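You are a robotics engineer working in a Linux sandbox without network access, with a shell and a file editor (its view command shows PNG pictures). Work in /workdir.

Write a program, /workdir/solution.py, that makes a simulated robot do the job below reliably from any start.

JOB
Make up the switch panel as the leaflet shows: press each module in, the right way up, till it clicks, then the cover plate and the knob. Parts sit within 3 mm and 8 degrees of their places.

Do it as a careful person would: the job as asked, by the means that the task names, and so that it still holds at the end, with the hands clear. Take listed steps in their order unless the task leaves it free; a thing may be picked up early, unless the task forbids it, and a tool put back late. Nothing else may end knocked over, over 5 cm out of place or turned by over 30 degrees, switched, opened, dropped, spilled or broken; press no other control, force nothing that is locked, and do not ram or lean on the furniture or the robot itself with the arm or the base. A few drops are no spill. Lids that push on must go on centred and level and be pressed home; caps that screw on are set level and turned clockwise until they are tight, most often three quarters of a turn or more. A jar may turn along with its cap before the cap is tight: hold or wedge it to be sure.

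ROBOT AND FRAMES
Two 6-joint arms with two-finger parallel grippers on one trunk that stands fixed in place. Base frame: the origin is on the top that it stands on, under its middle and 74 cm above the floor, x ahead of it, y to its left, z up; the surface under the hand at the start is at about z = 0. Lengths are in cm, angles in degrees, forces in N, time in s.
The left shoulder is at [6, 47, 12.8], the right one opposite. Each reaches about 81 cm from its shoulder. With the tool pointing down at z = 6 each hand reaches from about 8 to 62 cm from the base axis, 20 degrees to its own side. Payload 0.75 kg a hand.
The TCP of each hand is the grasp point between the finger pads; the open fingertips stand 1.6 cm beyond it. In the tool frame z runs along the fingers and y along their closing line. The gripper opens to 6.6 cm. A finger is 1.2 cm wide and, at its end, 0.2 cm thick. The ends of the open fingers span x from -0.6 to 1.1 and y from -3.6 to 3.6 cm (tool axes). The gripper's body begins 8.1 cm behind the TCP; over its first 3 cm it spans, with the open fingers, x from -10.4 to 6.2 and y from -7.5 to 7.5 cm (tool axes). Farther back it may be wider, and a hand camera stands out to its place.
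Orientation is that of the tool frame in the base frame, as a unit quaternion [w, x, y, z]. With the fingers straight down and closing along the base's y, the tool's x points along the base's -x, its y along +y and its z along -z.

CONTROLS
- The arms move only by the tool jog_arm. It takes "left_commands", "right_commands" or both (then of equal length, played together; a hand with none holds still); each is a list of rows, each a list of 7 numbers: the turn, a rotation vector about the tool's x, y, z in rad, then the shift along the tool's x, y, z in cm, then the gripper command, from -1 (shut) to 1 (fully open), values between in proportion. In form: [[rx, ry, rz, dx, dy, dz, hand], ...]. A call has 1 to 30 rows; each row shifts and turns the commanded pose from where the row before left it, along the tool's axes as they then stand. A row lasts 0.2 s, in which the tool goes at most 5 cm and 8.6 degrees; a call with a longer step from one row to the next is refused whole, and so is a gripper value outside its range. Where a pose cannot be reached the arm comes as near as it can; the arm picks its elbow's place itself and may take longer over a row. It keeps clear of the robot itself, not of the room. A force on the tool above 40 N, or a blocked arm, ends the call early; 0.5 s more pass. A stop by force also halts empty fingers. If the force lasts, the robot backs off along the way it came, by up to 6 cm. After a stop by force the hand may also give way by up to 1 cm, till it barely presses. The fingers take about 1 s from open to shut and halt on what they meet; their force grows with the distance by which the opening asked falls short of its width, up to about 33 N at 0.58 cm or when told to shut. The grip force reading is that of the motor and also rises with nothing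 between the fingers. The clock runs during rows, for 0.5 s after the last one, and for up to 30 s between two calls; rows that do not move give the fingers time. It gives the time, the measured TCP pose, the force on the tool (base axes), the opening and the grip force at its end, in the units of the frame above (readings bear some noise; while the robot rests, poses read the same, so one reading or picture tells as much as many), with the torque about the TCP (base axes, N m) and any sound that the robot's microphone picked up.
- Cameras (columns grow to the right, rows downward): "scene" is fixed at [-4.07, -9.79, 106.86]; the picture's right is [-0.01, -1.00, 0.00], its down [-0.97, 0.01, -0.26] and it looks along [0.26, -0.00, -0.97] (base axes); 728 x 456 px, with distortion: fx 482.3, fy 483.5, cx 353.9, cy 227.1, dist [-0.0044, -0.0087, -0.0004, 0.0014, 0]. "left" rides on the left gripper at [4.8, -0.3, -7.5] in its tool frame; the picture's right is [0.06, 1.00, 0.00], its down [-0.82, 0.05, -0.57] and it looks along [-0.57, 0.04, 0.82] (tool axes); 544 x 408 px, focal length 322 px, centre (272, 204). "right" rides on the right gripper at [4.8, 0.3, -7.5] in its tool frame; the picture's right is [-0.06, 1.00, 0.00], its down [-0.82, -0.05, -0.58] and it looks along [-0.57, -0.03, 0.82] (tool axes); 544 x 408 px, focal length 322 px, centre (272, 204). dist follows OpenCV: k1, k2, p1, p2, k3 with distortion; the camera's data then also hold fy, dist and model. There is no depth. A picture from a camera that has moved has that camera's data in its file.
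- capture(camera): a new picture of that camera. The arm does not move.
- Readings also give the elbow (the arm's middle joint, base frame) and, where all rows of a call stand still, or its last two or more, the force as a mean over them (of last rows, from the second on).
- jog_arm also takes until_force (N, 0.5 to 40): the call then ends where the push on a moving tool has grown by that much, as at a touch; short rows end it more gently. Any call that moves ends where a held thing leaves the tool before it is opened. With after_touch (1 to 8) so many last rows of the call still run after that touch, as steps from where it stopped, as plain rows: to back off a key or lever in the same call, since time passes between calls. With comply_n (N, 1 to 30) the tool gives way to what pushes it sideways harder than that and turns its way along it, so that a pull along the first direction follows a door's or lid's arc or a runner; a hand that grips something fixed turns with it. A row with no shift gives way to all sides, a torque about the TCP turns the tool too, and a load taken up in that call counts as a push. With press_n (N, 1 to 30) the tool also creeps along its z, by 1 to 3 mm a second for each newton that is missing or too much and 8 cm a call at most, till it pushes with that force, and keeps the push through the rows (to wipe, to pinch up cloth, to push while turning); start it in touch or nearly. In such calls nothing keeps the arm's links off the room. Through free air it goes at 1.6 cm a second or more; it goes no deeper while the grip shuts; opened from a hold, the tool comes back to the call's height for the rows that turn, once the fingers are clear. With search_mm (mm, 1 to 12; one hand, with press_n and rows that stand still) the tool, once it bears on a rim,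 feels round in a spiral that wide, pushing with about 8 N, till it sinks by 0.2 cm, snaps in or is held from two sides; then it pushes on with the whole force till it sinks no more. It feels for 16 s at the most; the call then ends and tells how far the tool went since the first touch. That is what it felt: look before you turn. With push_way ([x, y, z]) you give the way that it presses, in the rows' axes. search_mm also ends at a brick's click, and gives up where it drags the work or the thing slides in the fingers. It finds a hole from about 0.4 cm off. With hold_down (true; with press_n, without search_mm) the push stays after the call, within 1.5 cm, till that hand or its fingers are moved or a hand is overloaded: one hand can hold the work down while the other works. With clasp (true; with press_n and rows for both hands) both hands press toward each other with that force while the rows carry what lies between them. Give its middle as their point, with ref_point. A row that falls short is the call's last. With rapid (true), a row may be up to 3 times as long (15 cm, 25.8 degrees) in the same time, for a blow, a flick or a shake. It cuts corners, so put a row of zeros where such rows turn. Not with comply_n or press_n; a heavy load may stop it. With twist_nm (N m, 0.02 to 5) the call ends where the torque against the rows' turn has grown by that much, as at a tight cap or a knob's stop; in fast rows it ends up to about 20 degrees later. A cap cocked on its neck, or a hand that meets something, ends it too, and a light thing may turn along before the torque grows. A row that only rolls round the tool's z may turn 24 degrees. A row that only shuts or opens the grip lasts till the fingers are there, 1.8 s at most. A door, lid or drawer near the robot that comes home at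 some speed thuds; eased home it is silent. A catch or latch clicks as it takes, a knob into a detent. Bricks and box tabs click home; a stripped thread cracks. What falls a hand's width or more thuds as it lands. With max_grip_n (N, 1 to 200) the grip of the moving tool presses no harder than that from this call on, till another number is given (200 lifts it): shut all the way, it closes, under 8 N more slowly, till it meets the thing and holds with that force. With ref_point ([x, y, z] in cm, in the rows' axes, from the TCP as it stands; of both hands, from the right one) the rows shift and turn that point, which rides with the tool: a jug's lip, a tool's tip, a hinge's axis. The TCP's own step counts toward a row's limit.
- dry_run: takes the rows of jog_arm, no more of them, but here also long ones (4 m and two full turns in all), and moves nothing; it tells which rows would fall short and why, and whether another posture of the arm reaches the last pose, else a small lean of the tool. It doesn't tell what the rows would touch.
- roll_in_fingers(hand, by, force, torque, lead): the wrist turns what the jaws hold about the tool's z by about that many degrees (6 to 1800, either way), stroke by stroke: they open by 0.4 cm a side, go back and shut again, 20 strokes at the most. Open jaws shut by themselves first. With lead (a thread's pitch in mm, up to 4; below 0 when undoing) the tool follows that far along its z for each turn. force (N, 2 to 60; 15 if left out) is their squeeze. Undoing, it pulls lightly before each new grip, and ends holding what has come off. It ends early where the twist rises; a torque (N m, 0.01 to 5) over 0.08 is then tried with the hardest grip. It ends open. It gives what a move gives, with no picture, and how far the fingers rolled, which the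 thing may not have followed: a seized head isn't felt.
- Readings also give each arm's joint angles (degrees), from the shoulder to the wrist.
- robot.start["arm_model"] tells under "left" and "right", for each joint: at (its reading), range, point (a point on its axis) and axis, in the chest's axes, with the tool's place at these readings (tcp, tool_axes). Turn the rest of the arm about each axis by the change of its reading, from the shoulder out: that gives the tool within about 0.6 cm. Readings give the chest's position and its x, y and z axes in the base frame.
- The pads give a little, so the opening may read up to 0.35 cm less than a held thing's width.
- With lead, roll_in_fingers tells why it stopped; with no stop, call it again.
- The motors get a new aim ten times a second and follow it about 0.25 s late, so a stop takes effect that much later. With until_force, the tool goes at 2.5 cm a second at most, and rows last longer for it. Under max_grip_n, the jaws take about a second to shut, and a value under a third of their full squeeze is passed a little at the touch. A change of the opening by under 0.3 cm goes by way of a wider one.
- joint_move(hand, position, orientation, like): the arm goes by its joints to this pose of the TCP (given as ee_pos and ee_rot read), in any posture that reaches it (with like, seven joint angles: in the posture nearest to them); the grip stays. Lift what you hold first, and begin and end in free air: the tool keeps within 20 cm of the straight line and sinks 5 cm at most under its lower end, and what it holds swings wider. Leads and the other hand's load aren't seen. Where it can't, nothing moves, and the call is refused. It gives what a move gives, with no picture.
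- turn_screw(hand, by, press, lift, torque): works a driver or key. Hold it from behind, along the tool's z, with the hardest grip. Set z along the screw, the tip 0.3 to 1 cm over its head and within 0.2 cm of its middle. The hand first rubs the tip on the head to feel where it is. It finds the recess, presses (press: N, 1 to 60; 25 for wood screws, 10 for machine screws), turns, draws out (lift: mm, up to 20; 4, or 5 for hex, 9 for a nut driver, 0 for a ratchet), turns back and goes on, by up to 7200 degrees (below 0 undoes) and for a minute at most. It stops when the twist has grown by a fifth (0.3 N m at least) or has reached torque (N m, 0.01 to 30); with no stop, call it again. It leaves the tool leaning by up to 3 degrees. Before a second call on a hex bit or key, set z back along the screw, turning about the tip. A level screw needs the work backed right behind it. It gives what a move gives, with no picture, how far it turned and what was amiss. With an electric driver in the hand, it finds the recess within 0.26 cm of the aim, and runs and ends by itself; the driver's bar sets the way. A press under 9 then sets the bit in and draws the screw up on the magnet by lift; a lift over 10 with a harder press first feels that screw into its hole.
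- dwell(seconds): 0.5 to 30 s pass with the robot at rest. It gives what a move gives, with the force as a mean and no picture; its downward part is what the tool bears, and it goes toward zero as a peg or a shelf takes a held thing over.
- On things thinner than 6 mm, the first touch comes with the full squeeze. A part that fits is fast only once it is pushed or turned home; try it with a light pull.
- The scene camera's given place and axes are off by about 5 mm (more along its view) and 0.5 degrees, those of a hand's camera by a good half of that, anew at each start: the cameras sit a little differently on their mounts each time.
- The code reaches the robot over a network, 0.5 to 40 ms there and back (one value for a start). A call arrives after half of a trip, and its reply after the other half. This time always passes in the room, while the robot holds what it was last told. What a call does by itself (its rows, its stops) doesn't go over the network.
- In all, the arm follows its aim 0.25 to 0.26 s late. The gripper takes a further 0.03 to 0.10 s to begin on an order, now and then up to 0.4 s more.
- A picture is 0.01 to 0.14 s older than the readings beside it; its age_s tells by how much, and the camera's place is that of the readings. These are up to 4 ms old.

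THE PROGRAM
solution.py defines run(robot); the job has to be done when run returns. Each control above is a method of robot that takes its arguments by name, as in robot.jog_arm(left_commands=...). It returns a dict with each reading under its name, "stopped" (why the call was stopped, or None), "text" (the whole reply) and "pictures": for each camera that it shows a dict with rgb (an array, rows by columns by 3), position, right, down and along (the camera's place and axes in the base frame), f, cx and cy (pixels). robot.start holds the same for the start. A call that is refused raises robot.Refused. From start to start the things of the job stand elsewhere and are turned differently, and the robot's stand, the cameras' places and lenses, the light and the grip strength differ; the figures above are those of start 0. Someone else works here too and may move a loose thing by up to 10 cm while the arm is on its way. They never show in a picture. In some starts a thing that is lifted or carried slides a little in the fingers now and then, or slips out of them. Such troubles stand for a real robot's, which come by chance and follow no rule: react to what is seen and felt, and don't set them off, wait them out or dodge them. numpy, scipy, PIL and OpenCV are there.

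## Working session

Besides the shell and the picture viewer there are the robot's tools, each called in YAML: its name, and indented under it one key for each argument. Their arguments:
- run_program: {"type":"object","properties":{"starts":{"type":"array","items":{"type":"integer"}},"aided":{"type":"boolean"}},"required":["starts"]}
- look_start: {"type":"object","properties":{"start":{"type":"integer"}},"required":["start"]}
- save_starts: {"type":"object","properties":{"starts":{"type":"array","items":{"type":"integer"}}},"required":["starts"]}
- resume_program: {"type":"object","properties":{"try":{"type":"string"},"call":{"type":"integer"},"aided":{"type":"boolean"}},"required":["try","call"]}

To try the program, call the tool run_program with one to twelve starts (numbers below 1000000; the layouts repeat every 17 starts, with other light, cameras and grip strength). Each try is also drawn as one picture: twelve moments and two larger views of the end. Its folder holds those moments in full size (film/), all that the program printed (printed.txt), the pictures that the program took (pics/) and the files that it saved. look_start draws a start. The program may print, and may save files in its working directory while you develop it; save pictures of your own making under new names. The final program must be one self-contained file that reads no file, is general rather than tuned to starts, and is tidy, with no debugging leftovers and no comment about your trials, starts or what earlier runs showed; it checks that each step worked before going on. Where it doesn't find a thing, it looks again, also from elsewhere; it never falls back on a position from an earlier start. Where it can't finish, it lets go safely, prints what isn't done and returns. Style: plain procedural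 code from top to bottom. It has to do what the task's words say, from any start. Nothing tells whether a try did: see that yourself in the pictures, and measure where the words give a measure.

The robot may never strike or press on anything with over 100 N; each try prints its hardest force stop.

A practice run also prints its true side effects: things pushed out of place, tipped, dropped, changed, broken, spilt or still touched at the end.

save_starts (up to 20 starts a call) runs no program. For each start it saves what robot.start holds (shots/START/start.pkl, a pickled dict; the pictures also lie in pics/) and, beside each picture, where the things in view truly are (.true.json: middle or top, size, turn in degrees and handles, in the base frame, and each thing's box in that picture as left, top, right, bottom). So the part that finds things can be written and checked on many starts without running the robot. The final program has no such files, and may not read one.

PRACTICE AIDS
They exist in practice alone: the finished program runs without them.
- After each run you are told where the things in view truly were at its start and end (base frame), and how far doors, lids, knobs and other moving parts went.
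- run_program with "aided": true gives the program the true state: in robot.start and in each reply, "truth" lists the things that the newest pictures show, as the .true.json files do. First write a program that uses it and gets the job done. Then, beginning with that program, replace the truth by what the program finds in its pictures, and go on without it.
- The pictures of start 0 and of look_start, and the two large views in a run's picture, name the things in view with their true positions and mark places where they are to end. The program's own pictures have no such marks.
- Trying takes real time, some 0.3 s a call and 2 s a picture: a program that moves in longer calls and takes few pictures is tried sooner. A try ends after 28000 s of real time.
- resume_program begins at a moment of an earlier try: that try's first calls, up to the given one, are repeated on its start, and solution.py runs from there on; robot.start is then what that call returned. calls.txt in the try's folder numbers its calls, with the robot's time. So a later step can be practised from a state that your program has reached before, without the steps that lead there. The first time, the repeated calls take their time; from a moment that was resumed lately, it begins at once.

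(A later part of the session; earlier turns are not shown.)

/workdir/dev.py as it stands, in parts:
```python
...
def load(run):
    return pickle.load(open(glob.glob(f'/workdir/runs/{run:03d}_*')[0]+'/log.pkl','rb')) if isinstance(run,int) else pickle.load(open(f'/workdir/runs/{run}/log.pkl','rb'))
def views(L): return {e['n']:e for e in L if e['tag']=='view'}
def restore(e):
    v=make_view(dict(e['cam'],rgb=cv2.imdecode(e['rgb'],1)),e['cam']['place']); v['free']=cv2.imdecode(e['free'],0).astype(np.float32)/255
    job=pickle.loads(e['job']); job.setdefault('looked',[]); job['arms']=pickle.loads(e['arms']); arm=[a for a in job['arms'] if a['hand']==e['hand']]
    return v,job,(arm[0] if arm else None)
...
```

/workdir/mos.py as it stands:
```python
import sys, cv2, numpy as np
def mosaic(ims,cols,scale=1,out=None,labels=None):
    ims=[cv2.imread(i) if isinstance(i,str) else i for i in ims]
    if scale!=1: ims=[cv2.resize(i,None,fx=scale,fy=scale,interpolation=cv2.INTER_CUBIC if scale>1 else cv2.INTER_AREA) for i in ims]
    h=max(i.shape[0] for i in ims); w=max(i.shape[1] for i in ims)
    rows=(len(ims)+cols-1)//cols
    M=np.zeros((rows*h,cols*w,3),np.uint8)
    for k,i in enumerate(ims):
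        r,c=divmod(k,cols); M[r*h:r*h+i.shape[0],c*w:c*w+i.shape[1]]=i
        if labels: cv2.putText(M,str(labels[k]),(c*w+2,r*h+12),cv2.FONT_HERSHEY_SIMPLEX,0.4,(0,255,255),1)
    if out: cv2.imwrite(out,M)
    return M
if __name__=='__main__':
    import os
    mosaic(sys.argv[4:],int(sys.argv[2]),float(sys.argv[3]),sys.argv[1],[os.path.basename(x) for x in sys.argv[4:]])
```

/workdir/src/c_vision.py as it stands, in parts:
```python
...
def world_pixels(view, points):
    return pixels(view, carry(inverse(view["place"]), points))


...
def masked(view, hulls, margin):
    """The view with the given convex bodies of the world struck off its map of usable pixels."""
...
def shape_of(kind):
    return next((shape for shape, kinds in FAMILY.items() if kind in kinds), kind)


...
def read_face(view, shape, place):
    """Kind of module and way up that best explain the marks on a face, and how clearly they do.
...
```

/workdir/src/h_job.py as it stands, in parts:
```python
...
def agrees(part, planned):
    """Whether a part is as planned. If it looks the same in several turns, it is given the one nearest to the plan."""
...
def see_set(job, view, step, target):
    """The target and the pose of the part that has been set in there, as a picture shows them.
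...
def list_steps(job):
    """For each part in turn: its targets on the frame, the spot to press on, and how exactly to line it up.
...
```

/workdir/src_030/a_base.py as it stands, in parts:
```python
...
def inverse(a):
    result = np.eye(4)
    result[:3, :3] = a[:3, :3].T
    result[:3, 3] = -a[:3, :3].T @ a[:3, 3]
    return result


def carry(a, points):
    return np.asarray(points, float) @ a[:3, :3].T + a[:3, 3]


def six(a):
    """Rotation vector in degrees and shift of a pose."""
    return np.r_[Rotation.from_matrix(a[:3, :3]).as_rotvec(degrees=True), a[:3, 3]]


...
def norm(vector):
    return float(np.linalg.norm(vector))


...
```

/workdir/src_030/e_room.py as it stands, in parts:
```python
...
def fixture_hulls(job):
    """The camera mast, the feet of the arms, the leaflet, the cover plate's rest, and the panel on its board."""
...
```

```bash
cd /workdir && cat > t81.py <<'EOF'
exec(open("dev.py").read())
import re
out=[]
def trace(*a):
    if a[0] in("home","lies"): out.append(a[:2])
res=[]
for run in sys.argv[1:]:
    L=load(run); V=views(L)
    ns=[int(l.split()[0]) for l in open(f"runs/{run}/trace.txt") if " home " in l]
    for n in ns:
        if n not in V: continue
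        v,job,arm=restore(V[n])
        k=sum(s["home"] for s in job["slots"])
        if k>=12: continue
        steps=list_steps(job)
        out.clear()
        g,p=see_set(job,v,steps[k],steps[k]["targets"][0]); a=list(out)
        rf=None
        if p is not None and a[-1][0]=="home":
            seen,turn,clear=read_face(v,shape_of(steps[k]["kind"]),p); rf=(seen,agrees({"kind":seen,"place":turn},{"kind":steps[k]["kind"],"place":p}),round(clear,2))
        if len(a)>1: 
            if p is not None:
                seen,turn,clear=read_face(v,shape_of(steps[k]["kind"]),p); rf=(seen,agrees({"kind":seen,"place":turn},{"kind":steps[k]["kind"],"place":p}),round(clear,2))
            print(run,n,steps[k]["kind"],"SET",[round(x[1],2) for x in a],rf); continue
        job["slots"][k]["home"]=True; out.clear()
        g,p=see_set(job,v,steps[k+1],steps[k+1]["targets"][0])
        print(run,n,steps[k]["kind"],"HOME",round(a[0][1],2),rf,"| EMPTY",steps[k+1]["kind"],[round(x[1],2) for x in out], None if p is None else six(inverse(g)@p))
EOF
(python3 t81.py 037_start210 037_start228 037_start267 > v/o1.txt &  python3 t81.py 037_start274 037_start223 037_start235 > v/o2.txt; wait); cat v/o1.txt v/o2.txt | grep HOME | cut -c1-150
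```

```text
037_start210 124 plain HOME 0.98 ('plain', True, np.float64(3.03)) | EMPTY plain [0.61, 0.66] None
037_start210 156 plain HOME 0.93 ('plain', True, np.float64(3.14)) | EMPTY plain [0.6, 0.6] None
037_start210 210 plain HOME 0.95 ('plain', True, np.float64(3.29)) | EMPTY plain [0.64, 0.62] None
037_start210 260 plain HOME 0.93 ('plain', True, np.float64(2.59)) | EMPTY red [0.61, 0.56] None
037_start210 341 red HOME 0.94 ('red', True, np.float64(7.4)) | EMPTY blank [0.59, 0.71] [-6.58  0.72  1.31  0.04  0.1  -0.02]
037_start210 373 blank HOME 1.0 ('blank', True, np.float64(32.53)) | EMPTY regulator [0.25, 0.46] None
037_start210 394 regulator HOME 0.93 ('regulator', True, np.float64(3.89)) | EMPTY charger [0.0, 0.0] None
037_start210 402 regulator HOME 0.91 ('regulator', True, np.float64(3.56)) | EMPTY charger [0.0, 0.0] None
037_start210 432 charger HOME 0.82 ('charger', True, np.float64(2.24)) | EMPTY amber [0.38, 0.55] None
037_start210 544 amber HOME 0.94 ('amber', True, np.float64(4.78)) | EMPTY red [0.61, 0.58] None
037_start210 624 red HOME 0.94 ('red', True, np.float64(5.52)) | EMPTY socket [0.23, 0.4] None
037_start210 645 socket HOME 0.97 ('socket', True, np.float64(11.57)) | EMPTY red [0.48, 0.56] None
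037_start210 653 socket HOME 0.9 ('socket', True, np.float64(10.96)) | EMPTY red [0.52, 0.55] None
037_start210 744 red HOME 0.97 ('red', True, np.float64(6.95)) | EMPTY socket [0.22, 0.39] None
037_start228 73 plain HOME 0.94 ('plain', True, np.float64(2.49)) | EMPTY plain [0.55, 0.68] [-6.88  0.74  0.8   0.08  0.14  0.23]
037_start228 107 plain HOME 0.88 ('plain', True, np.float64(1.75)) | EMPTY plain [0.34, 0.58] None
037_start228 145 plain HOME 0.79 ('blank', False, np.float64(0.15)) | EMPTY plain [0.35, 0.55] None
037_start228 439 plain HOME 0.95 ('plain', True, np.float64(1.24)) | EMPTY plain [0.89] [-0.    0.22  0.24  0.    0.03 -0.01]
037_start228 478 plain HOME 0.93 ('plain', True, np.float64(1.68)) | EMPTY red [0.92] [-0.09  0.01 -0.08  0.05  0.06  0.05]
037_start228 513 red HOME 0.99 ('red', True, np.float64(6.5)) | EMPTY blank [1.0] [0.07 0.14 0.05 0.03 0.04 0.07]
037_start228 550 blank HOME 0.99 ('blank', True, np.float64(11.53)) | EMPTY regulator [0.81] [-0.03  0.32  0.53  0.05 -0.    0.15]
037_start228 560 blank HOME 1.0 ('blank', True, np.float64(19.29)) | EMPTY regulator [0.79] [ 0.07  0.31  0.48  0.06 -0.    0.06]
037_start228 580 regulator HOME 0.97 ('regulator', True, np.float64(0.7)) | EMPTY charger [0.3, 0.89] [-1.11  1.6   0.43  0.01  0.09  1.31]
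037_start228 591 regulator HOME 0.96 ('regulator', True, np.float64(0.8)) | EMPTY charger [0.87] [ 0.1   0.23 -0.1   0.03  0.01 -0.03]
037_start228 661 amber HOME 0.8 ('amber', True, np.float64(0.0)) | EMPTY red [0.68, 0.84] [-1.8   1.46 -0.13 -0.02 -0.05 -0.01]
037_start228 681 red HOME 1.0 ('red', True, np.float64(0.0)) | EMPTY socket [0.86] [ 0.06  0.9  -0.25  0.11  0.01 -0.05]
037_start228 689 red HOME 0.97 ('red', True, np.float64(0.0)) | EMPTY socket [0.86] [-0.07  0.92 -0.11  0.07  0.01 -0.13]
037_start228 741 socket HOME 0.93 ('socket', True, np.float64(9.51)) | EMPTY red [0.96] [-0.16  0.07 -0.17  0.06  0.05  0.02]
037_start228 778 red HOME 0.98 ('red', True, np.float64(4.42)) | EMPTY socket [0.89] [-0.22 -0.28 -0.2   0.   -0.03  0.1 ]
037_start228 786 red HOME 0.99 ('red', True, np.float64(4.17)) | EMPTY socket [0.9] [-0.14 -0.28 -0.04  0.02 -0.01 -0.01]
037_start267 68 plain HOME 0.99 ('plain', True, np.float64(0.68)) | EMPTY plain [0.4, 0.56] None
037_start267 97 plain HOME 0.98 ('plain', True, np.float64(0.57)) | EMPTY plain [0.33, 0.58] None
037_start267 133 plain HOME 0.98 ('plain', True, np.float64(2.64)) | EMPTY plain [0.5, 0.62] None
037_start267 258 plain HOME 0.91 ('plain', True, np.float64(0.66)) | EMPTY red [0.42, 0.52] None
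037_start267 323 red HOME 0.89 ('red', True, np.float64(1.19)) | EMPTY blank [0.36, 0.52] None
037_start267 364 blank HOME 0.99 ('blank', True, np.float64(41.47)) | EMPTY regulator [0.23, 0.4] None
037_start267 385 regulator HOME 0.94 ('regulator', True, np.float64(2.79)) | EMPTY charger [0.0, 0.0] None
037_start267 393 regulator HOME 0.92 ('regulator', True, np.float64(2.4)) | EMPTY charger [0.0, 0.0] None
037_start267 427 charger HOME 0.84 ('charger', True, np.float64(2.91)) | EMPTY amber [0.32, 0.52] None
037_start267 531 amber HOME 0.85 ('amber', True, np.float64(6.59)) | EMPTY red [0.39, 0.39] None
037_start267 577 red HOME 0.94 ('red', True, np.float64(5.95)) | EMPTY socket [0.33, 0.41] None
037_start267 602 socket HOME 0.99 ('socket', True, np.float64(9.6)) | EMPTY red [0.4, 0.39] None
037_start267 610 socket HOME 0.98 ('socket', True, np.float64(10.64)) | EMPTY red [0.38, 0.37] None
037_start267 696 red HOME 0.99 ('red', True, np.float64(7.43)) | EMPTY socket [0.27, 0.4] None
037_start274 70 plain HOME 1.0 ('plain', True, np.float64(0.55)) | EMPTY plain [0.36, 0.64] None
037_start274 99 plain HOME 0.99 ('plain', True, np.float64(0.6)) | EMPTY plain [0.34, 0.58] None
037_start274 135 plain HOME 0.88 ('plain', True, np.float64(2.27)) | EMPTY plain [0.5, 0.55] None
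037_start274 168 plain HOME 0.96 ('plain', True, np.float64(2.7)) | EMPTY red [0.57, 0.59] None
037_start274 204 red HOME 0.99 ('red', True, np.float64(5.04)) | EMPTY blank [0.48, 0.51] None
037_start274 236 blank HOME 0.83 ('blank', True, np.float64(18.35)) | EMPTY regulator [0.35, 0.48] None
037_start274 274 regulator HOME 0.81 ('regulator', True, np.float64(2.41)) | EMPTY charger [0.36, 0.57] None
037_start274 282 regulator HOME 0.79 ('regulator', True, np.float64(2.3)) | EMPTY charger [0.32, 0.54] None
037_start274 317 charger HOME 0.83 ('charger', True, np.float64(1.87)) | EMPTY amber [0.32, 0.57] None
037_start274 351 amber HOME 0.85 ('amber', True, np.float64(6.56)) | EMPTY red [0.5, 0.53] None
037_start274 380 red HOME 0.98 ('red', True, np.float64(0.83)) | EMPTY socket [0.27, 0.38] None
037_start274 401 socket HOME 1.0 ('socket', True, np.float64(10.54)) | EMPTY red [0.41, 0.37] None
037_start274 409 socket HOME 1.0 ('socket', True, np.float64(9.9)) | EMPTY red [0.38, 0.37] None
037_start274 451 red HOME 0.9 ('red', True, np.float64(4.69)) | EMPTY socket [0.3, 0.38] None
037_start223 75 plain HOME 0.96 ('plain', True, np.float64(0.57)) | EMPTY plain [0.33, 0.58] None
037_start223 105 plain HOME 0.95 ('plain', True, np.float64(0.58)) | EMPTY plain [0.36, 0.61] None
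037_start223 147 plain HOME 0.98 ('plain', True, np.float64(1.76)) | EMPTY plain [0.56, 0.61] None
037_start223 179 plain HOME 0.93 ('plain', True, np.float64(2.52)) | EMPTY red [0.6, 0.6] None
037_start223 212 red HOME 1.0 ('red', True, np.float64(4.05)) | EMPTY blank [0.37, 0.51] None
037_start223 269 blank HOME 0.99 ('blank', True, np.float64(25.4)) | EMPTY regulator [0.22, 0.46] None
037_start223 304 regulator HOME 0.8 ('regulator', True, np.float64(1.99)) | EMPTY charger [0.31, 0.63] None
037_start223 312 regulator HOME 0.81 ('regulator', True, np.float64(1.82)) | EMPTY charger [0.3, 0.59] None
037_start223 343 charger HOME 0.84 ('charger', True, np.float64(2.55)) | EMPTY amber [0.23, 0.53] None
037_start223 376 amber HOME 0.88 ('amber', True, np.float64(4.81)) | EMPTY red [0.61, 0.6] None
037_start223 414 red HOME 0.99 ('red', True, np.float64(1.17)) | EMPTY socket [0.29, 0.38] None
037_start223 435 socket HOME 0.99 ('socket', True, np.float64(10.99)) | EMPTY red [0.4, 0.36] None
037_start223 443 socket HOME 0.98 ('socket', True, np.float64(10.83)) | EMPTY red [0.36, 0.38] None
037_start223 474 red HOME 0.92 ('red', True, np.float64(6.48)) | EMPTY socket [0.27, 0.37] None
037_start235 76 plain HOME 0.96 ('plain', True, np.float64(3.31)) | EMPTY plain [0.53, 0.59] None
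037_start235 113 plain HOME 0.96 ('plain', True, np.float64(4.21)) | EMPTY plain [0.58, 0.59] None
037_start235 144 plain HOME 0.89 ('plain', True, np.float64(0.85)) | EMPTY plain [0.42, 0.62] None
037_start235 191 plain HOME 0.96 ('plain', True, np.float64(0.53)) | EMPTY red [0.35, 0.56] None
037_start235 221 red HOME 0.98 ('red', True, np.float64(0.71)) | EMPTY blank [0.38, 0.64] None
037_start235 255 blank HOME 1.0 ('blank', True, np.float64(103.17)) | EMPTY regulator [0.19, 0.43] None
037_start235 276 regulator HOME 0.94 ('regulator', True, np.float64(2.69)) | EMPTY charger [0.0, 0.0] None
037_start235 284 regulator HOME 0.91 ('regulator', True, np.float64(2.68)) | EMPTY charger [0.0, 0.0] None
037_start235 315 charger HOME 0.79 ('charger', True, np.float64(2.04)) | EMPTY amber [0.36, 0.54] None
037_start235 390 red HOME 0.86 ('red', True, np.float64(0.61)) | EMPTY socket [0.31, 0.39] None
037_start235 408 socket HOME 0.99 ('socket', True, np.float64(12.47)) | EMPTY red [0.38, 0.39] None
037_start235 416 socket HOME 0.95 ('socket', True, np.float64(12.57)) | EMPTY red [0.36, 0.38] None
037_start235 447 red HOME 0.99 ('red', True, np.float64(6.14)) | EMPTY socket [0.2, 0.38] None
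```

```bash
cd /workdir && cat v/o1.txt v/o2.txt | grep SET | awk '{print $6, $1,$2,$3,$7,$8,$9}' | sort | head -24; echo; grep -h " lies " runs/03[0-7]_*/trace.txt | awk '{print int($4*20)/20}' | sort -n | uniq -c; cat v/o1.txt v/o2.txt | grep False
```

```text
0.66] 037_start228 501 red None  
0.67] 037_start228 614 charger None  
0.68] 037_start228 464 plain ('plain', True, np.float64(0.18))
0.73] 037_start228 650 amber ('amber', True, np.float64(0.0))
0.78] 037_start228 730 socket ('socket', True, np.float64(7.35))
0.84] 037_start267 520 amber ('amber', True, np.float64(6.17))
0.85] 037_start223 333 charger ('charger', True, np.float64(2.24))
0.86] 037_start223 168 plain ('plain', True, np.float64(3.72))
0.86] 037_start223 465 red ('red', True, np.float64(5.03))
0.87] 037_start267 416 charger ('charger', True, np.float64(2.86))
0.88] 037_start210 145 plain ('plain', True, np.float64(4.37))
0.88] 037_start210 249 plain ('plain', True, np.float64(5.03))
0.88] 037_start267 353 blank ('blank', True, np.float64(31.07))
0.89] 037_start228 626 charger ('charger', True, np.float64(3.46))
0.89] 037_start267 121 plain ('plain', True, np.float64(10.35))
0.89] 037_start267 685 red ('red', True, np.float64(10.97))
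0.91] 037_start210 733 red ('red', True, np.float64(7.8))
0.91] 037_start274 440 red ('red', True, np.float64(5.75))
0.92] 037_start223 136 plain ('plain', True, np.float64(3.2))
0.92] 037_start235 437 red ('red', True, np.float64(7.59))
0.92] 037_start267 86 plain ('plain', True, np.float64(0.66))
0.92] 037_start274 304 charger ('charger', True, np.float64(2.57))
0.93] 037_start210 199 plain ('plain', True, np.float64(5.47))
0.93] 037_start235 100 plain ('plain', True, np.float64(13.72))

      2 0.5
      3 0.55
      8 0.6
     18 0.65
     16 0.7
     12 0.75
     20 0.8
     69 0.85
    107 0.9
    188 0.95
     83 1
037_start228 145 plain HOME 0.79 ('blank', False, np.float64(0.15)) | EMPTY plain [0.35, 0.55] None
```

```bash
cd /workdir && for r in 037_start100 037_start202; do echo == $r; n=$(grep -n "STEP knob" runs/$r/trace.txt | head -1 | cut -d: -f1); tail -n +$n runs/$r/trace.txt | cut -c1-200 | head -90; done
```

```text
== 037_start100
 799 1237.9 STEP knob
 799 1237.9 LOOK FURTHER knob survey 0
 802 1244.8 parts []
 802 1244.8 LOOK FURTHER knob survey 45
 805 1249.9 parts []
 805 1249.9 LOOK FURTHER knob survey -45
 808 1258.9 parts []
 808 1258.9 LOOK FURTHER knob look_at [22.   0.   1.5]
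 812 1269.5 LOOK FURTHER knob look_at [36.   0.   1.5]
 814 1271.5 LOOK FURTHER knob look_at [22.  14.   1.5]
 816 1274.0 LOOK FURTHER knob look_at [36.  14.   1.5]
 818 1276.6 LOOK FURTHER knob look_at [ 22.  -14.    1.5]
 821 1283.7 LOOK FURTHER knob look_at [8.  0.  1.5]
 824 1292.6 LOOK FURTHER knob look_at [ 36.  -14.    1.5]
 827 1301.6 LOOK FURTHER knob look_at [ 8.  14.   1.5]
 830 1309.3 LOOK FURTHER knob look_at [50.   0.   1.5]
 833 1317.6 LOOK FURTHER knob look_at [22.  28.   1.5]
 835 1323.6 LOOK FURTHER knob look_at [50.  14.   1.5]
 837 1331.0 LOOK FURTHER knob look_at [36.  28.   1.5]
 839 1336.8 LOOK FURTHER knob look_at [  8.  -14.    1.5]
 842 1343.8 LOOK FURTHER knob look_at [ 50.  -14.    1.5]
 844 1350.0 LOOK FURTHER knob look_at [ 8.  28.   1.5]
 847 1358.2 LOOK FURTHER knob look_at [50.  28.   1.5]
 849 1362.8 LOOK FURTHER knob look_at [ 22.  -28.    1.5]
 852 1370.7 LOOK FURTHER knob look_at [ 36.  -28.    1.5]
 854 1373.2 LOOK FURTHER knob look_at [-6.   0.   1.5]
 858 1383.4 LOOK FURTHER knob look_at [-6.  14.   1.5]
 861 1392.8 LOOK FURTHER knob look_at [22.  42.   1.5]
 863 1398.9 LOOK FURTHER knob look_at [36.  42.   1.5]
 865 1401.5 LOOK FURTHER knob look_at [  8.  -28.    1.5]
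 868 1407.2 LOOK FURTHER knob look_at [ -6.  -14.    1.5]
 870 1409.7 LOOK FURTHER knob look_at [ 50.  -28.    1.5]
 873 1418.2 LOOK FURTHER knob look_at [-6.  28.   1.5]
 876 1426.5 LOOK FURTHER knob look_at [ 8.  42.   1.5]
 876 1426.5 LOOK FURTHER knob look_at [50.  42.   1.5]
 878 1434.9 LOOK FURTHER knob look_at [ -6.  -28.    1.5]
 881 1442.6 LOOK FURTHER knob look_at [ 22.  -42.    1.5]
 883 1449.7 LOOK FURTHER knob look_at [ 36.  -42.    1.5]
 885 1451.6 LOOK FURTHER knob look_at [-6.  42.   1.5]
 889 1463.5 LOOK FURTHER knob look_at [  8.  -42.    1.5]
 889 1463.5 LOOK FURTHER knob look_at [22.  56.   1.5]
 892 1475.5 LOOK FURTHER knob look_at [36.  56.   1.5]
 894 1477.5 LOOK FURTHER knob look_at [ 50.  -42.    1.5]
 897 1481.8 LOOK FURTHER knob look_at [ 8.  56.   1.5]
 901 1493.2 LOOK FURTHER knob look_at [50.  56.   1.5]
 904 1502.5 LOOK FURTHER knob look_at [ -6.  -42.    1.5]
 908 1514.9 LOOK FURTHER knob look_at [ 22.  -56.    1.5]
 911 1527.5 LOOK FURTHER knob look_at [-6.  56.   1.5]
 911 1527.5 LOOK FURTHER knob look_at [ 36.  -56.    1.5]
 913 1530.1 LOOK FURTHER knob look_at [  8.  -56.    1.5]
 915 1533.7 LOOK FURTHER knob look_at [ 50.  -56.    1.5]
 917 1538.7 LOOK FURTHER knob look_at [ -6.  -56.    1.5]
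 917 1538.7 LOOK FURTHER knob search [23.99  9.92  5.26]
 927 1562.6 LOOK FURTHER knob search [31.99  9.81  5.26]
 936 1601.3 LOOK FURTHER knob search [23.85 -0.08  5.26]
 949 1658.3 LOOK FURTHER knob search [31.85 -0.19  5.26]
 962 1717.8 LOOK FURTHER knob search [22.   0.   1.5]
 972 1762.2 LOOK FURTHER knob search [36.   0.   1.5]
 983 1808.3 LOOK FURTHER knob search [22.  14.   1.5]
 993 1850.9 LOOK FURTHER knob search [36.  14.   1.5]
1003 1892.5 LOOK FURTHER knob search [ 22.  -14.    1.5]
1014 1940.0 LOOK FURTHER knob search [8.  0.  1.5]
1025 1994.0 LOOK FURTHER knob search [ 36.  -14.    1.5]
1036 2042.2 LOOK FURTHER knob search [ 8.  14.   1.5]
1047 2090.5 FOUND knob 5.23 0.74 [1.19 5.37 6.85] [ 32.15  36.18 -91.6 ]
1047 2090.5 plan knob 22.35 left [1.19 5.92] 2.36 [-76.37  20.46 132.27  -0.95   0.55   1.11] [ 5.69 14.    0.46] None
1049 2110.2 track knob 0.20 [-0.57  0.34  5.14  0.24 -0.61 -0.16]
1050 2110.2 dry left hand would fall short: row 9 (row 9: the arm would meet the robot's body; short by 1.5 cm and 0.0 degrees; no clear posture reaches the last pose
1051 2110.2 dry left hand would fall short: row 9 (row 9: the arm would meet the robot's body; short by 0.7 cm and 0.0 degrees; no clear posture reaches the last pose
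1052 2110.2 dry left hand would fall short: row 8 (row 8: the arm would meet the robot's body; short by 1.8 cm and 0.0 degrees; no clear posture reaches the last pose
1053 2110.2 dry left hand would fall short: row 8 (row 8: the arm would meet the robot's body; short by 1.7 cm and 0.0 degrees; no clear posture reaches the last pose
1054 2110.2 dry every row is in reach
1055 2110.2 dry left hand would fall short: row 9 (row 9: the arm would meet the robot's body; short by 1.1 cm and 0.0 degrees; no clear posture reaches the last pose
1055 2110.2 plan knob 9.80 left [10.45 35.89] 2.36 [ 16.74  19.95 -78.75   0.12  -0.69   1.69] [31.47 -1.94  6.81] 0
1057 2117.7 track knob 0.95 [-0.03  0.02  2.   -0.    0.   -0.02]
1058 2117.7 dry every row is in reach
1060 2120.2 track knob 0.88 [-0.49  0.22  3.93 -0.03 -0.05  0.01]
1070 2139.7 grasp [-0.09  0.13 -0.17]
1071 2140.6 width 2.29 2.36
1073 2143.7 held 0.68 0.71 [ 0.04 -0.    0.06 -0.04  0.04  0.02]
1073 2143.7 plan knob 7.00 left held 2.36 [ 16.78  19.91 -78.69   0.09  -0.79   1.82] [31.47 -1.94  6.81] 0
1075 2148.5 held 0.72 0.75 [ 0.02 -0.02  0.01 -0.    0.   -0.01]
1075 2148.5 panel 0.97 [ 0.17  0.31 -0.04  0.04 -0.05 -0.04]
1075 2148.5 miss [ 0.25  0.36 -0.22 -1.1  -0.61  3.6 ]
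1085 2165.9 held 0.79 0.91 [ 0.01 -0.01  0.02 -0.01  0.    0.01]
1085 2165.9 panel 0.93 [ 0.    0.5  -0.19  0.07 -0.05 -0.06]
1085 2165.9 miss [-0.27 -1.26  8.3   0.09 -0.32  0.37]
1094 2181.4 held 0.83 0.86 [ 0.01 -0.01  0.01 -0.01  0.    0.01]
1094 2181.4 panel 0.89 [ 0.05  0.49 -0.25  0.06 -0.06 -0.08]
1094 2181.4 miss [-0.18 -0.98 12.02  0.04 -0.15  0.61]
== 037_start202
 676  976.8 STEP knob
 676  976.8 LOOK FURTHER knob survey 0
 678  982.7 parts [('knob', 40.0, -48.0)]
 678  982.7 plan knob 5.00 right [ 39.84 -47.78] 2.36 [ 0.   -0.   30.    0.24  0.14  1.9 ] [31.5  -1.94  6.77] 2
 680  985.1 track knob 0.00 [ 2.14 -2.99  0.38  1.09  0.82  0.31]
 680  985.1 LOOK FURTHER knob survey 45
 683  990.9 parts [('knob', 30.0, -57.0)]
 683  990.9 plan knob 5.00 right [ 30.24 -57.12] 2.36 [ -0.    -0.   -60.     0.14  -0.24   1.9 ] [31.5  -1.94  6.77] 5
 686 1000.0 track knob 0.00 [-2.09  0.35 -4.91 -0.23 -0.79  0.14]
 686 1000.0 LOOK FURTHER knob survey -45
 689 1005.4 parts []
 689 1005.4 LOOK FURTHER knob look_at [22.   0.   1.5]
 693 1016.1 LOOK FURTHER knob look_at [36.   0.   1.5]
 695 1018.1 LOOK FURTHER knob look_at [22.  14.   1.5]
 697 1020.7 LOOK FURTHER knob look_at [36.  14.   1.5]
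 699 1022.8 LOOK FURTHER knob look_at [ 22.  -14.    1.5]
 702 1031.0 LOOK FURTHER knob look_at [ 36.  -14.    1.5]
 704 1033.0 LOOK FURTHER knob look_at [8.  0.  1.5]
 707 1042.0 LOOK FURTHER knob look_at [ 8.  14.   1.5]
 709 1044.1 LOOK FURTHER knob look_at [50.   0.   1.5]
 712 1052.0 LOOK FURTHER knob look_at [50.  14.   1.5]
 714 1054.0 LOOK FURTHER knob look_at [22.  28.   1.5]
 716 1060.5 LOOK FURTHER knob look_at [36.  28.   1.5]
 718 1063.6 LOOK FURTHER knob look_at [  8.  -14.    1.5]
 721 1070.5 LOOK FURTHER knob look_at [ 50.  -14.    1.5]
 724 1078.8 LOOK FURTHER knob look_at [ 8.  28.   1.5]
 727 1086.7 LOOK FURTHER knob look_at [50.  28.   1.5]
 730 1096.0 LOOK FURTHER knob look_at [ 22.  -28.    1.5]
 733 1104.5 LOOK FURTHER knob look_at [ 36.  -28.    1.5]
 735 1106.5 LOOK FURTHER knob look_at [-6.   0.   1.5]
 739 1116.3 LOOK FURTHER knob look_at [-6.  14.   1.5]
 742 1125.7 LOOK FURTHER knob look_at [22.  42.   1.5]
 744 1132.0 LOOK FURTHER knob look_at [36.  42.   1.5]
 746 1134.7 LOOK FURTHER knob look_at [  8.  -28.    1.5]
 749 1140.5 LOOK FURTHER knob look_at [ -6.  -14.    1.5]
 751 1143.0 LOOK FURTHER knob look_at [ 50.  -28.    1.5]
 754 1151.3 LOOK FURTHER knob look_at [-6.  28.   1.5]
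 757 1159.7 LOOK FURTHER knob look_at [ 8.  42.   1.5]
 757 1159.7 LOOK FURTHER knob look_at [50.  42.   1.5]
 759 1168.4 LOOK FURTHER knob look_at [ 22.  -42.    1.5]
 762 1173.0 LOOK FURTHER knob look_at [ -6.  -28.    1.5]
 764 1177.8 LOOK FURTHER knob look_at [ 36.  -42.    1.5]
 766 1184.7 LOOK FURTHER knob look_at [-6.  42.   1.5]
 770 1196.9 LOOK FURTHER knob look_at [  8.  -42.    1.5]
 770 1196.9 LOOK FURTHER knob look_at [22.  56.   1.5]
 773 1208.9 LOOK FURTHER knob look_at [36.  56.   1.5]
 775 1210.9 LOOK FURTHER knob look_at [ 50.  -42.    1.5]
 778 1215.3 LOOK FURTHER knob look_at [ 8.  56.   1.5]
 782 1226.8 LOOK FURTHER knob look_at [50.  56.   1.5]
 785 1236.2 LOOK FURTHER knob look_at [ -6.  -42.    1.5]
 789 1249.1 LOOK FURTHER knob look_at [ 22.  -56.    1.5]
 792 1261.8 LOOK FURTHER knob look_at [ 36.  -56.    1.5]
 794 1264.3 LOOK FURTHER knob look_at [-6.  56.   1.5]
 794 1264.3 LOOK FURTHER knob look_at [  8.  -56.    1.5]
 796 1268.0 LOOK FURTHER knob look_at [ 50.  -56.    1.5]
 798 1273.0 LOOK FURTHER knob look_at [ -6.  -56.    1.5]
 798 1273.0 LOOK FURTHER knob search [24.01  9.9   5.22]
 809 1302.5 FOUND knob 16.12 0.72 [30.43  5.87  6.39] [ 49.88 -49.44  77.61]
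 809 1302.5 FOUND knob 13.43 0.70 [31.2  10.38  6.74] [  -0.04  112.55 -140.02]
 809 1302.5 plan knob 23.08 left [31.2  11.16] 2.36 [ 58.11 -58.11  75.73  -0.    -1.28   1.43] [  4.16 -19.73   0.46] None
 811 1326.7 track knob 0.80 [-5.32  0.69 -0.5  -0.45  0.04 -0.08]
 813 1328.6 track knob 0.79 [ 0.62 -0.12  1.09 -0.07  0.14  0.05]
 815 1332.7 grasp [ 0.02 -0.01 -0.01]
 816 1333.8 width 0.00 2.36
 820 1341.4 parts [('knob', 30.0, 7.0), ('knob', 39.0, -47.0)]
 830 1369.5 FOUND knob 11.71 0.71 [30.49  1.63  6.18] [-123.94    5.23   -1.68]
 830 1369.5 plan knob 5.00 right [ 38.92 -47.16] 2.36 [ 0.   -0.   90.    0.    0.28  1.9 ] [31.5  -1.94  6.77] 0
 833 1396.3 track knob 0.00 [-3.88  1.58  0.89 -0.65 -1.45 -0.24]
 833 1396.3 LOOK FURTHER knob survey 0
 835 1402.2 parts [('knob', 30.0, 7.0), ('knob', 30.0, 1.0), ('knob', 40.0, -48.0)]
 835 1402.2 plan knob 5.00 right [ 39.55 -47.69] 2.36 [ 0.   -0.   30.    0.24  0.14  1.9 ] [31.5  -1.94  6.77] 2
 837 1409.4 track knob 0.00 [ 2.38 -4.36  4.2   1.56  0.95  0.47]
 837 1409.4 LOOK FURTHER knob look_at [30.43  5.87  6.39]
 840 1421.2 LOOK FURTHER knob look_at [30.49  1.63  6.18]
 842 1426.5 LOOK FURTHER knob survey 45
 845 1435.7 parts [('knob', 30.0, 7.0), ('knob', 30.0, 1.0), ('charger', 32.0, -56.0)]
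 845 1435.7 LOOK FURTHER knob look_at [ 31.61 -56.46   1.73]
 848 1447.4 LOOK FURTHER knob survey -45
 851 1455.8 parts [('knob', 30.0, 7.0), ('knob', 30.0, 1.0)]
 851 1455.8 LOOK FURTHER knob look_at [36.  14.   1.5]
 854 1468.2 LOOK FURTHER knob look_at [22.  14.   1.5]
 856 1474.1 LOOK FURTHER knob look_at [36.   0.   1.5]
 858 1480.3 LOOK FURTHER knob look_at [22.   0.   1.5]
 860 1486.2 LOOK FURTHER knob look_at [36.  28.   1.5]
 862 1493.5 LOOK FURTHER knob look_at [22.  28.   1.5]
 864 1500.0 LOOK FURTHER knob look_at [50.  14.   1.5]
 866 1511.7 LOOK FURTHER knob look_at [50.   0.   1.5]
 868 1517.8 LOOK FURTHER knob look_at [ 8.  14.   1.5]
 871 1529.5 LOOK FURTHER knob look_at [8.  0.  1.5]
 873 1535.6 LOOK FURTHER knob look_at [ 36.  -14.    1.5]
```

```bash
cd /workdir && cat > t82.py <<'EOF'
exec(open("dev.py").read())
ims=[]
for run,lo,hi in (("037_start100",800,917),("037_start202",677,798)):
    L=load(run); V=views(L)
    for n in sorted(V):
        if not lo<=n<=hi: continue
        v,job,arm=restore(V[n])
        p=np.array([[9.6,35.8,1.0]]); loc=carry(inverse(v["place"]),p)[0]; px=world_pixels(v,p)[0]
        H,W=v["free"].shape
        if loc[2]>1 and 0<px[0]<W and 0<px[1]<H and (arm is None or norm(loc)<45):
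            table=masked(v,fixture_hulls(job),2)
            im=v["rgb"].astype(np.uint8)[...,::-1].copy()
            edge=cv2.Canny((table["free"]*255).astype(np.uint8),50,100)>0; im[edge]=(0,255,255)
            cv2.circle(im,tuple(px.astype(int).tolist()),25,(0,0,255),1)
            im=cv2.resize(im,(544,408)); cv2.putText(im,f"{run[-3:]} {n} {norm(loc):.0f}",(5,18),0,0.6,(0,0,255),2)
            ims.append(im)
print(len(ims)); mosaic(ims,4,0.9,'v/a.png')
EOF
python3 t82.py
```

```text
8
```

View /workdir/v/a.png

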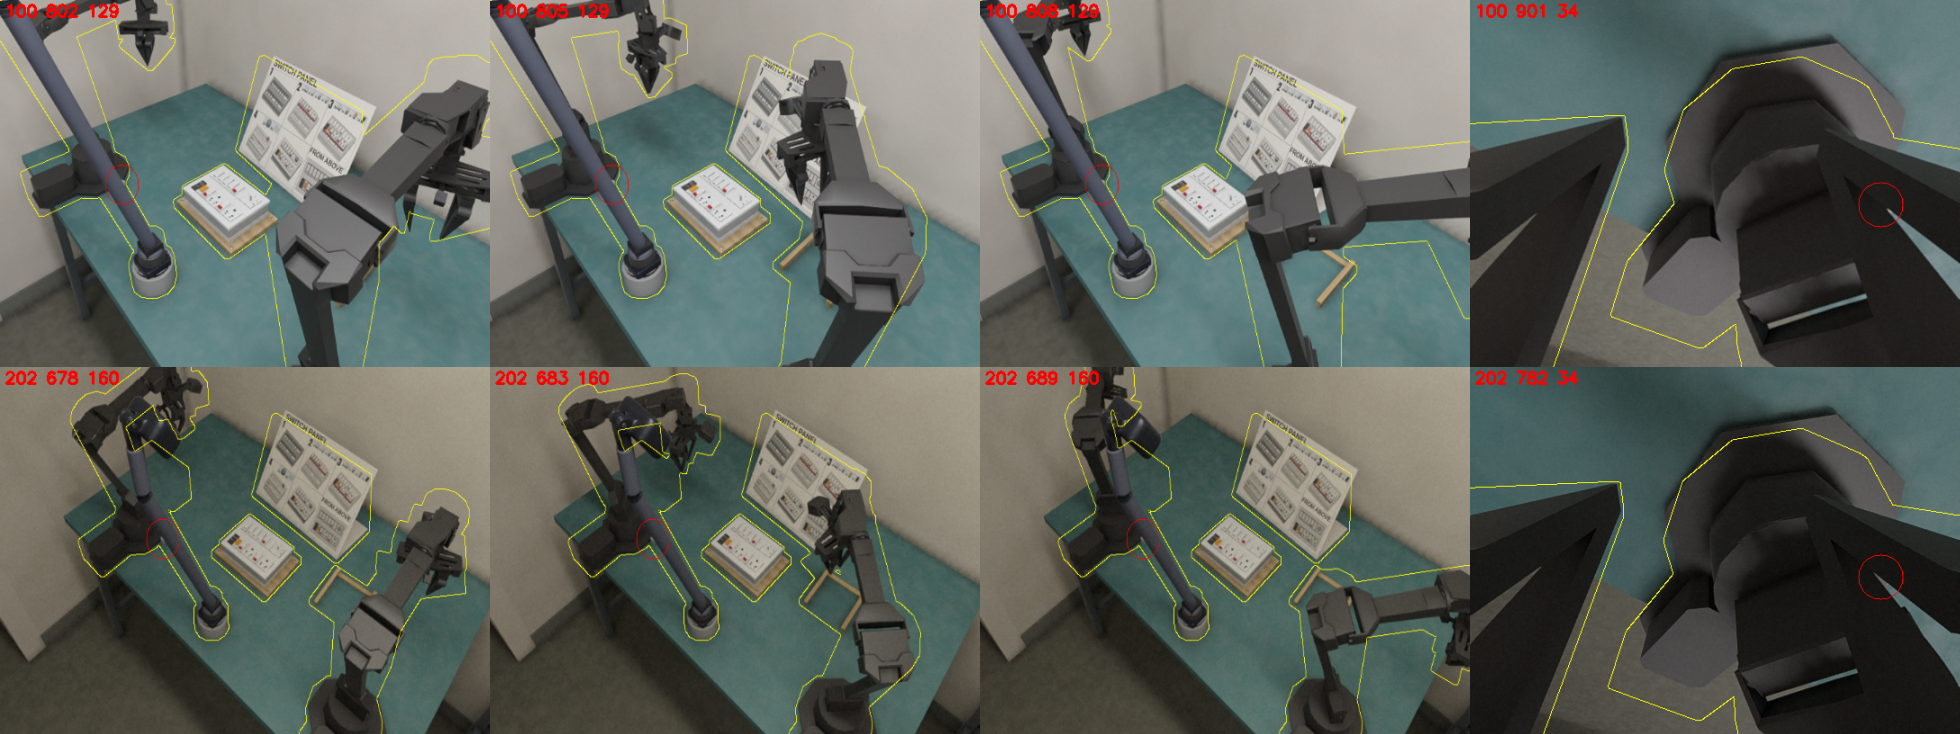

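```bash
cd /workdir && grep -H FOUND runs/03*/trace.txt | sed 's/runs\///; s/\/trace.txt//' | cut -c1-130; python3 - <<'EOF'
import pickle,glob
c={}
for f in glob.glob('/workdir/shots/*/start.pkl'):
    s=pickle.load(open(f,'rb'))
    for k,p in s['pictures'].items(): c[(k,'dist' in p)]=c.get((k,'dist' in p),0)+1
print(c)
EOF
```

```text
030_start59: 495  900.7 FOUND blank 61.33 0.90 [  4.3  -12.98   1.75] [-42.16 -83.17 103.47]
031_start59: 264  463.0 FOUND blank 32.13 0.76 [26.47 -6.94  6.03] [-29.73 -18.13  86.67]
031_start59: 275  524.1 FOUND blank 49.70 0.78 [26.49 -6.87  5.88] [-24.98 -22.71  87.39]
031_start59: 296  642.0 FOUND blank 45.50 0.75 [26.49 -6.7   5.93] [-19.96 -26.81  88.91]
037_start100:1047 2090.5 FOUND knob 5.23 0.74 [1.19 5.37 6.85] [ 32.15  36.18 -91.6 ]
037_start202: 809 1302.5 FOUND knob 16.12 0.72 [30.43  5.87  6.39] [ 49.88 -49.44  77.61]
037_start202: 809 1302.5 FOUND knob 13.43 0.70 [31.2  10.38  6.74] [  -0.04  112.55 -140.02]
037_start202: 830 1369.5 FOUND knob 11.71 0.71 [30.49  1.63  6.18] [-123.94    5.23   -1.68]
037_start202: 968 1940.3 FOUND knob 15.26 0.70 [30.44  5.85  6.35] [ 49.94 -48.94  77.91]
037_start202: 978 1985.2 FOUND knob 16.73 0.73 [24.75 10.56  7.82] [   2.28  103.74 -145.51]
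{('scene', True): 101, ('right', False): 101, ('left', False): 101}
```

```bash
cd /workdir && awk '$1>=640 && $1<=800' runs/037_start100/trace.txt | grep -E "STEP|extra|press|lies|home" | cut -c1-140 | head -70; ls t7*.py t6*.py | head -30
```

```text
 644  999.0 extra jog_arm {'heard': 'snap'}
 644  999.0 press 8 [ 0.05 -0.01  0.04]
 648 1002.8 home 0.99 [-0.    0.62  0.11  0.03 -0.01 -0.1 ]
 648 1002.8 STEP cover
 665 1030.9 extra jog_arm {'heard': 'pop'}
 668 1034.3 lies 0.99 [ 0.09  0.14  0.19 -0.01 -0.05 -0.09]
 672 1041.1 extra jog_arm {'heard': 'snap'}
 672 1041.1 press 8 [ 0.05 -0.04 -0.03]
 676 1044.9 lies 0.91 [ 0.03 -0.5   0.17 -0.13 -0.05 -0.21]
 682 1060.5 press 12 [-0.09  0.03 -0.14]
 683 1062.4 press 18 [-0.09  0.02 -0.14]
 691 1074.1 press 12 [-0.02  0.01 -0.06]
 692 1076.0 press 18 [-0.06  0.   -0.11]
 700 1087.6 press 12 [ 0.02 -0.08 -0.13]
 701 1089.5 press 18 [ 0.02 -0.09 -0.13]
 709 1101.2 press 12 [ 0.04 -0.09 -0.1 ]
 710 1103.1 press 18 [ 0.04 -0.1  -0.11]
 718 1114.8 press 12 [ 0.01  0.05 -0.1 ]
 719 1116.8 press 18 [ 0.02  0.05 -0.1 ]
 727 1128.5 press 12 [ 0.04 -0.05  0.02]
 728 1130.3 press 18 [ 0.04 -0.05  0.01]
 736 1142.0 press 12 [ 0.08 -0.07  0.2 ]
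 737 1143.9 press 18 [ 0.09 -0.08  0.22]
 745 1156.6 press 12 [-0.01 -0.05  0.01]
 746 1158.5 press 18 [-0.01 -0.06  0.01]
 754 1170.4 press 12 [-0.02 -0.13  0.02]
 755 1172.3 press 18 [-0.01 -0.14  0.02]
 762 1182.0 press 12 [-0.01  0.   -0.12]
 763 1183.9 press 18 [-0.01  0.   -0.13]
 771 1195.8 extra jog_arm {'heard': 'snap'}
 771 1195.8 press 12 [ 0.07 -0.01  0.04]
 778 1205.6 press 12 [ 0.01  0.02 -0.09]
 779 1207.5 press 18 [ 0.02  0.   -0.11]
 787 1219.4 press 12 [0.1  0.03 0.03]
 788 1221.3 press 18 [0.1  0.03 0.04]
 796 1233.4 press 12 [-0.05  0.07 -0.01]
 797 1235.3 press 18 [-0.06  0.08 -0.01]
 799 1237.9 STEP knob
t6.py
t60.py
t61.py
t62.py
t63.py
t64.py
t65.py
t66.py
t67.py
t68.py
t7.py
t70.py
t71.py
t72.py
t73.py
t74.py
t75.py
t76.py
t77.py
t78.py
```

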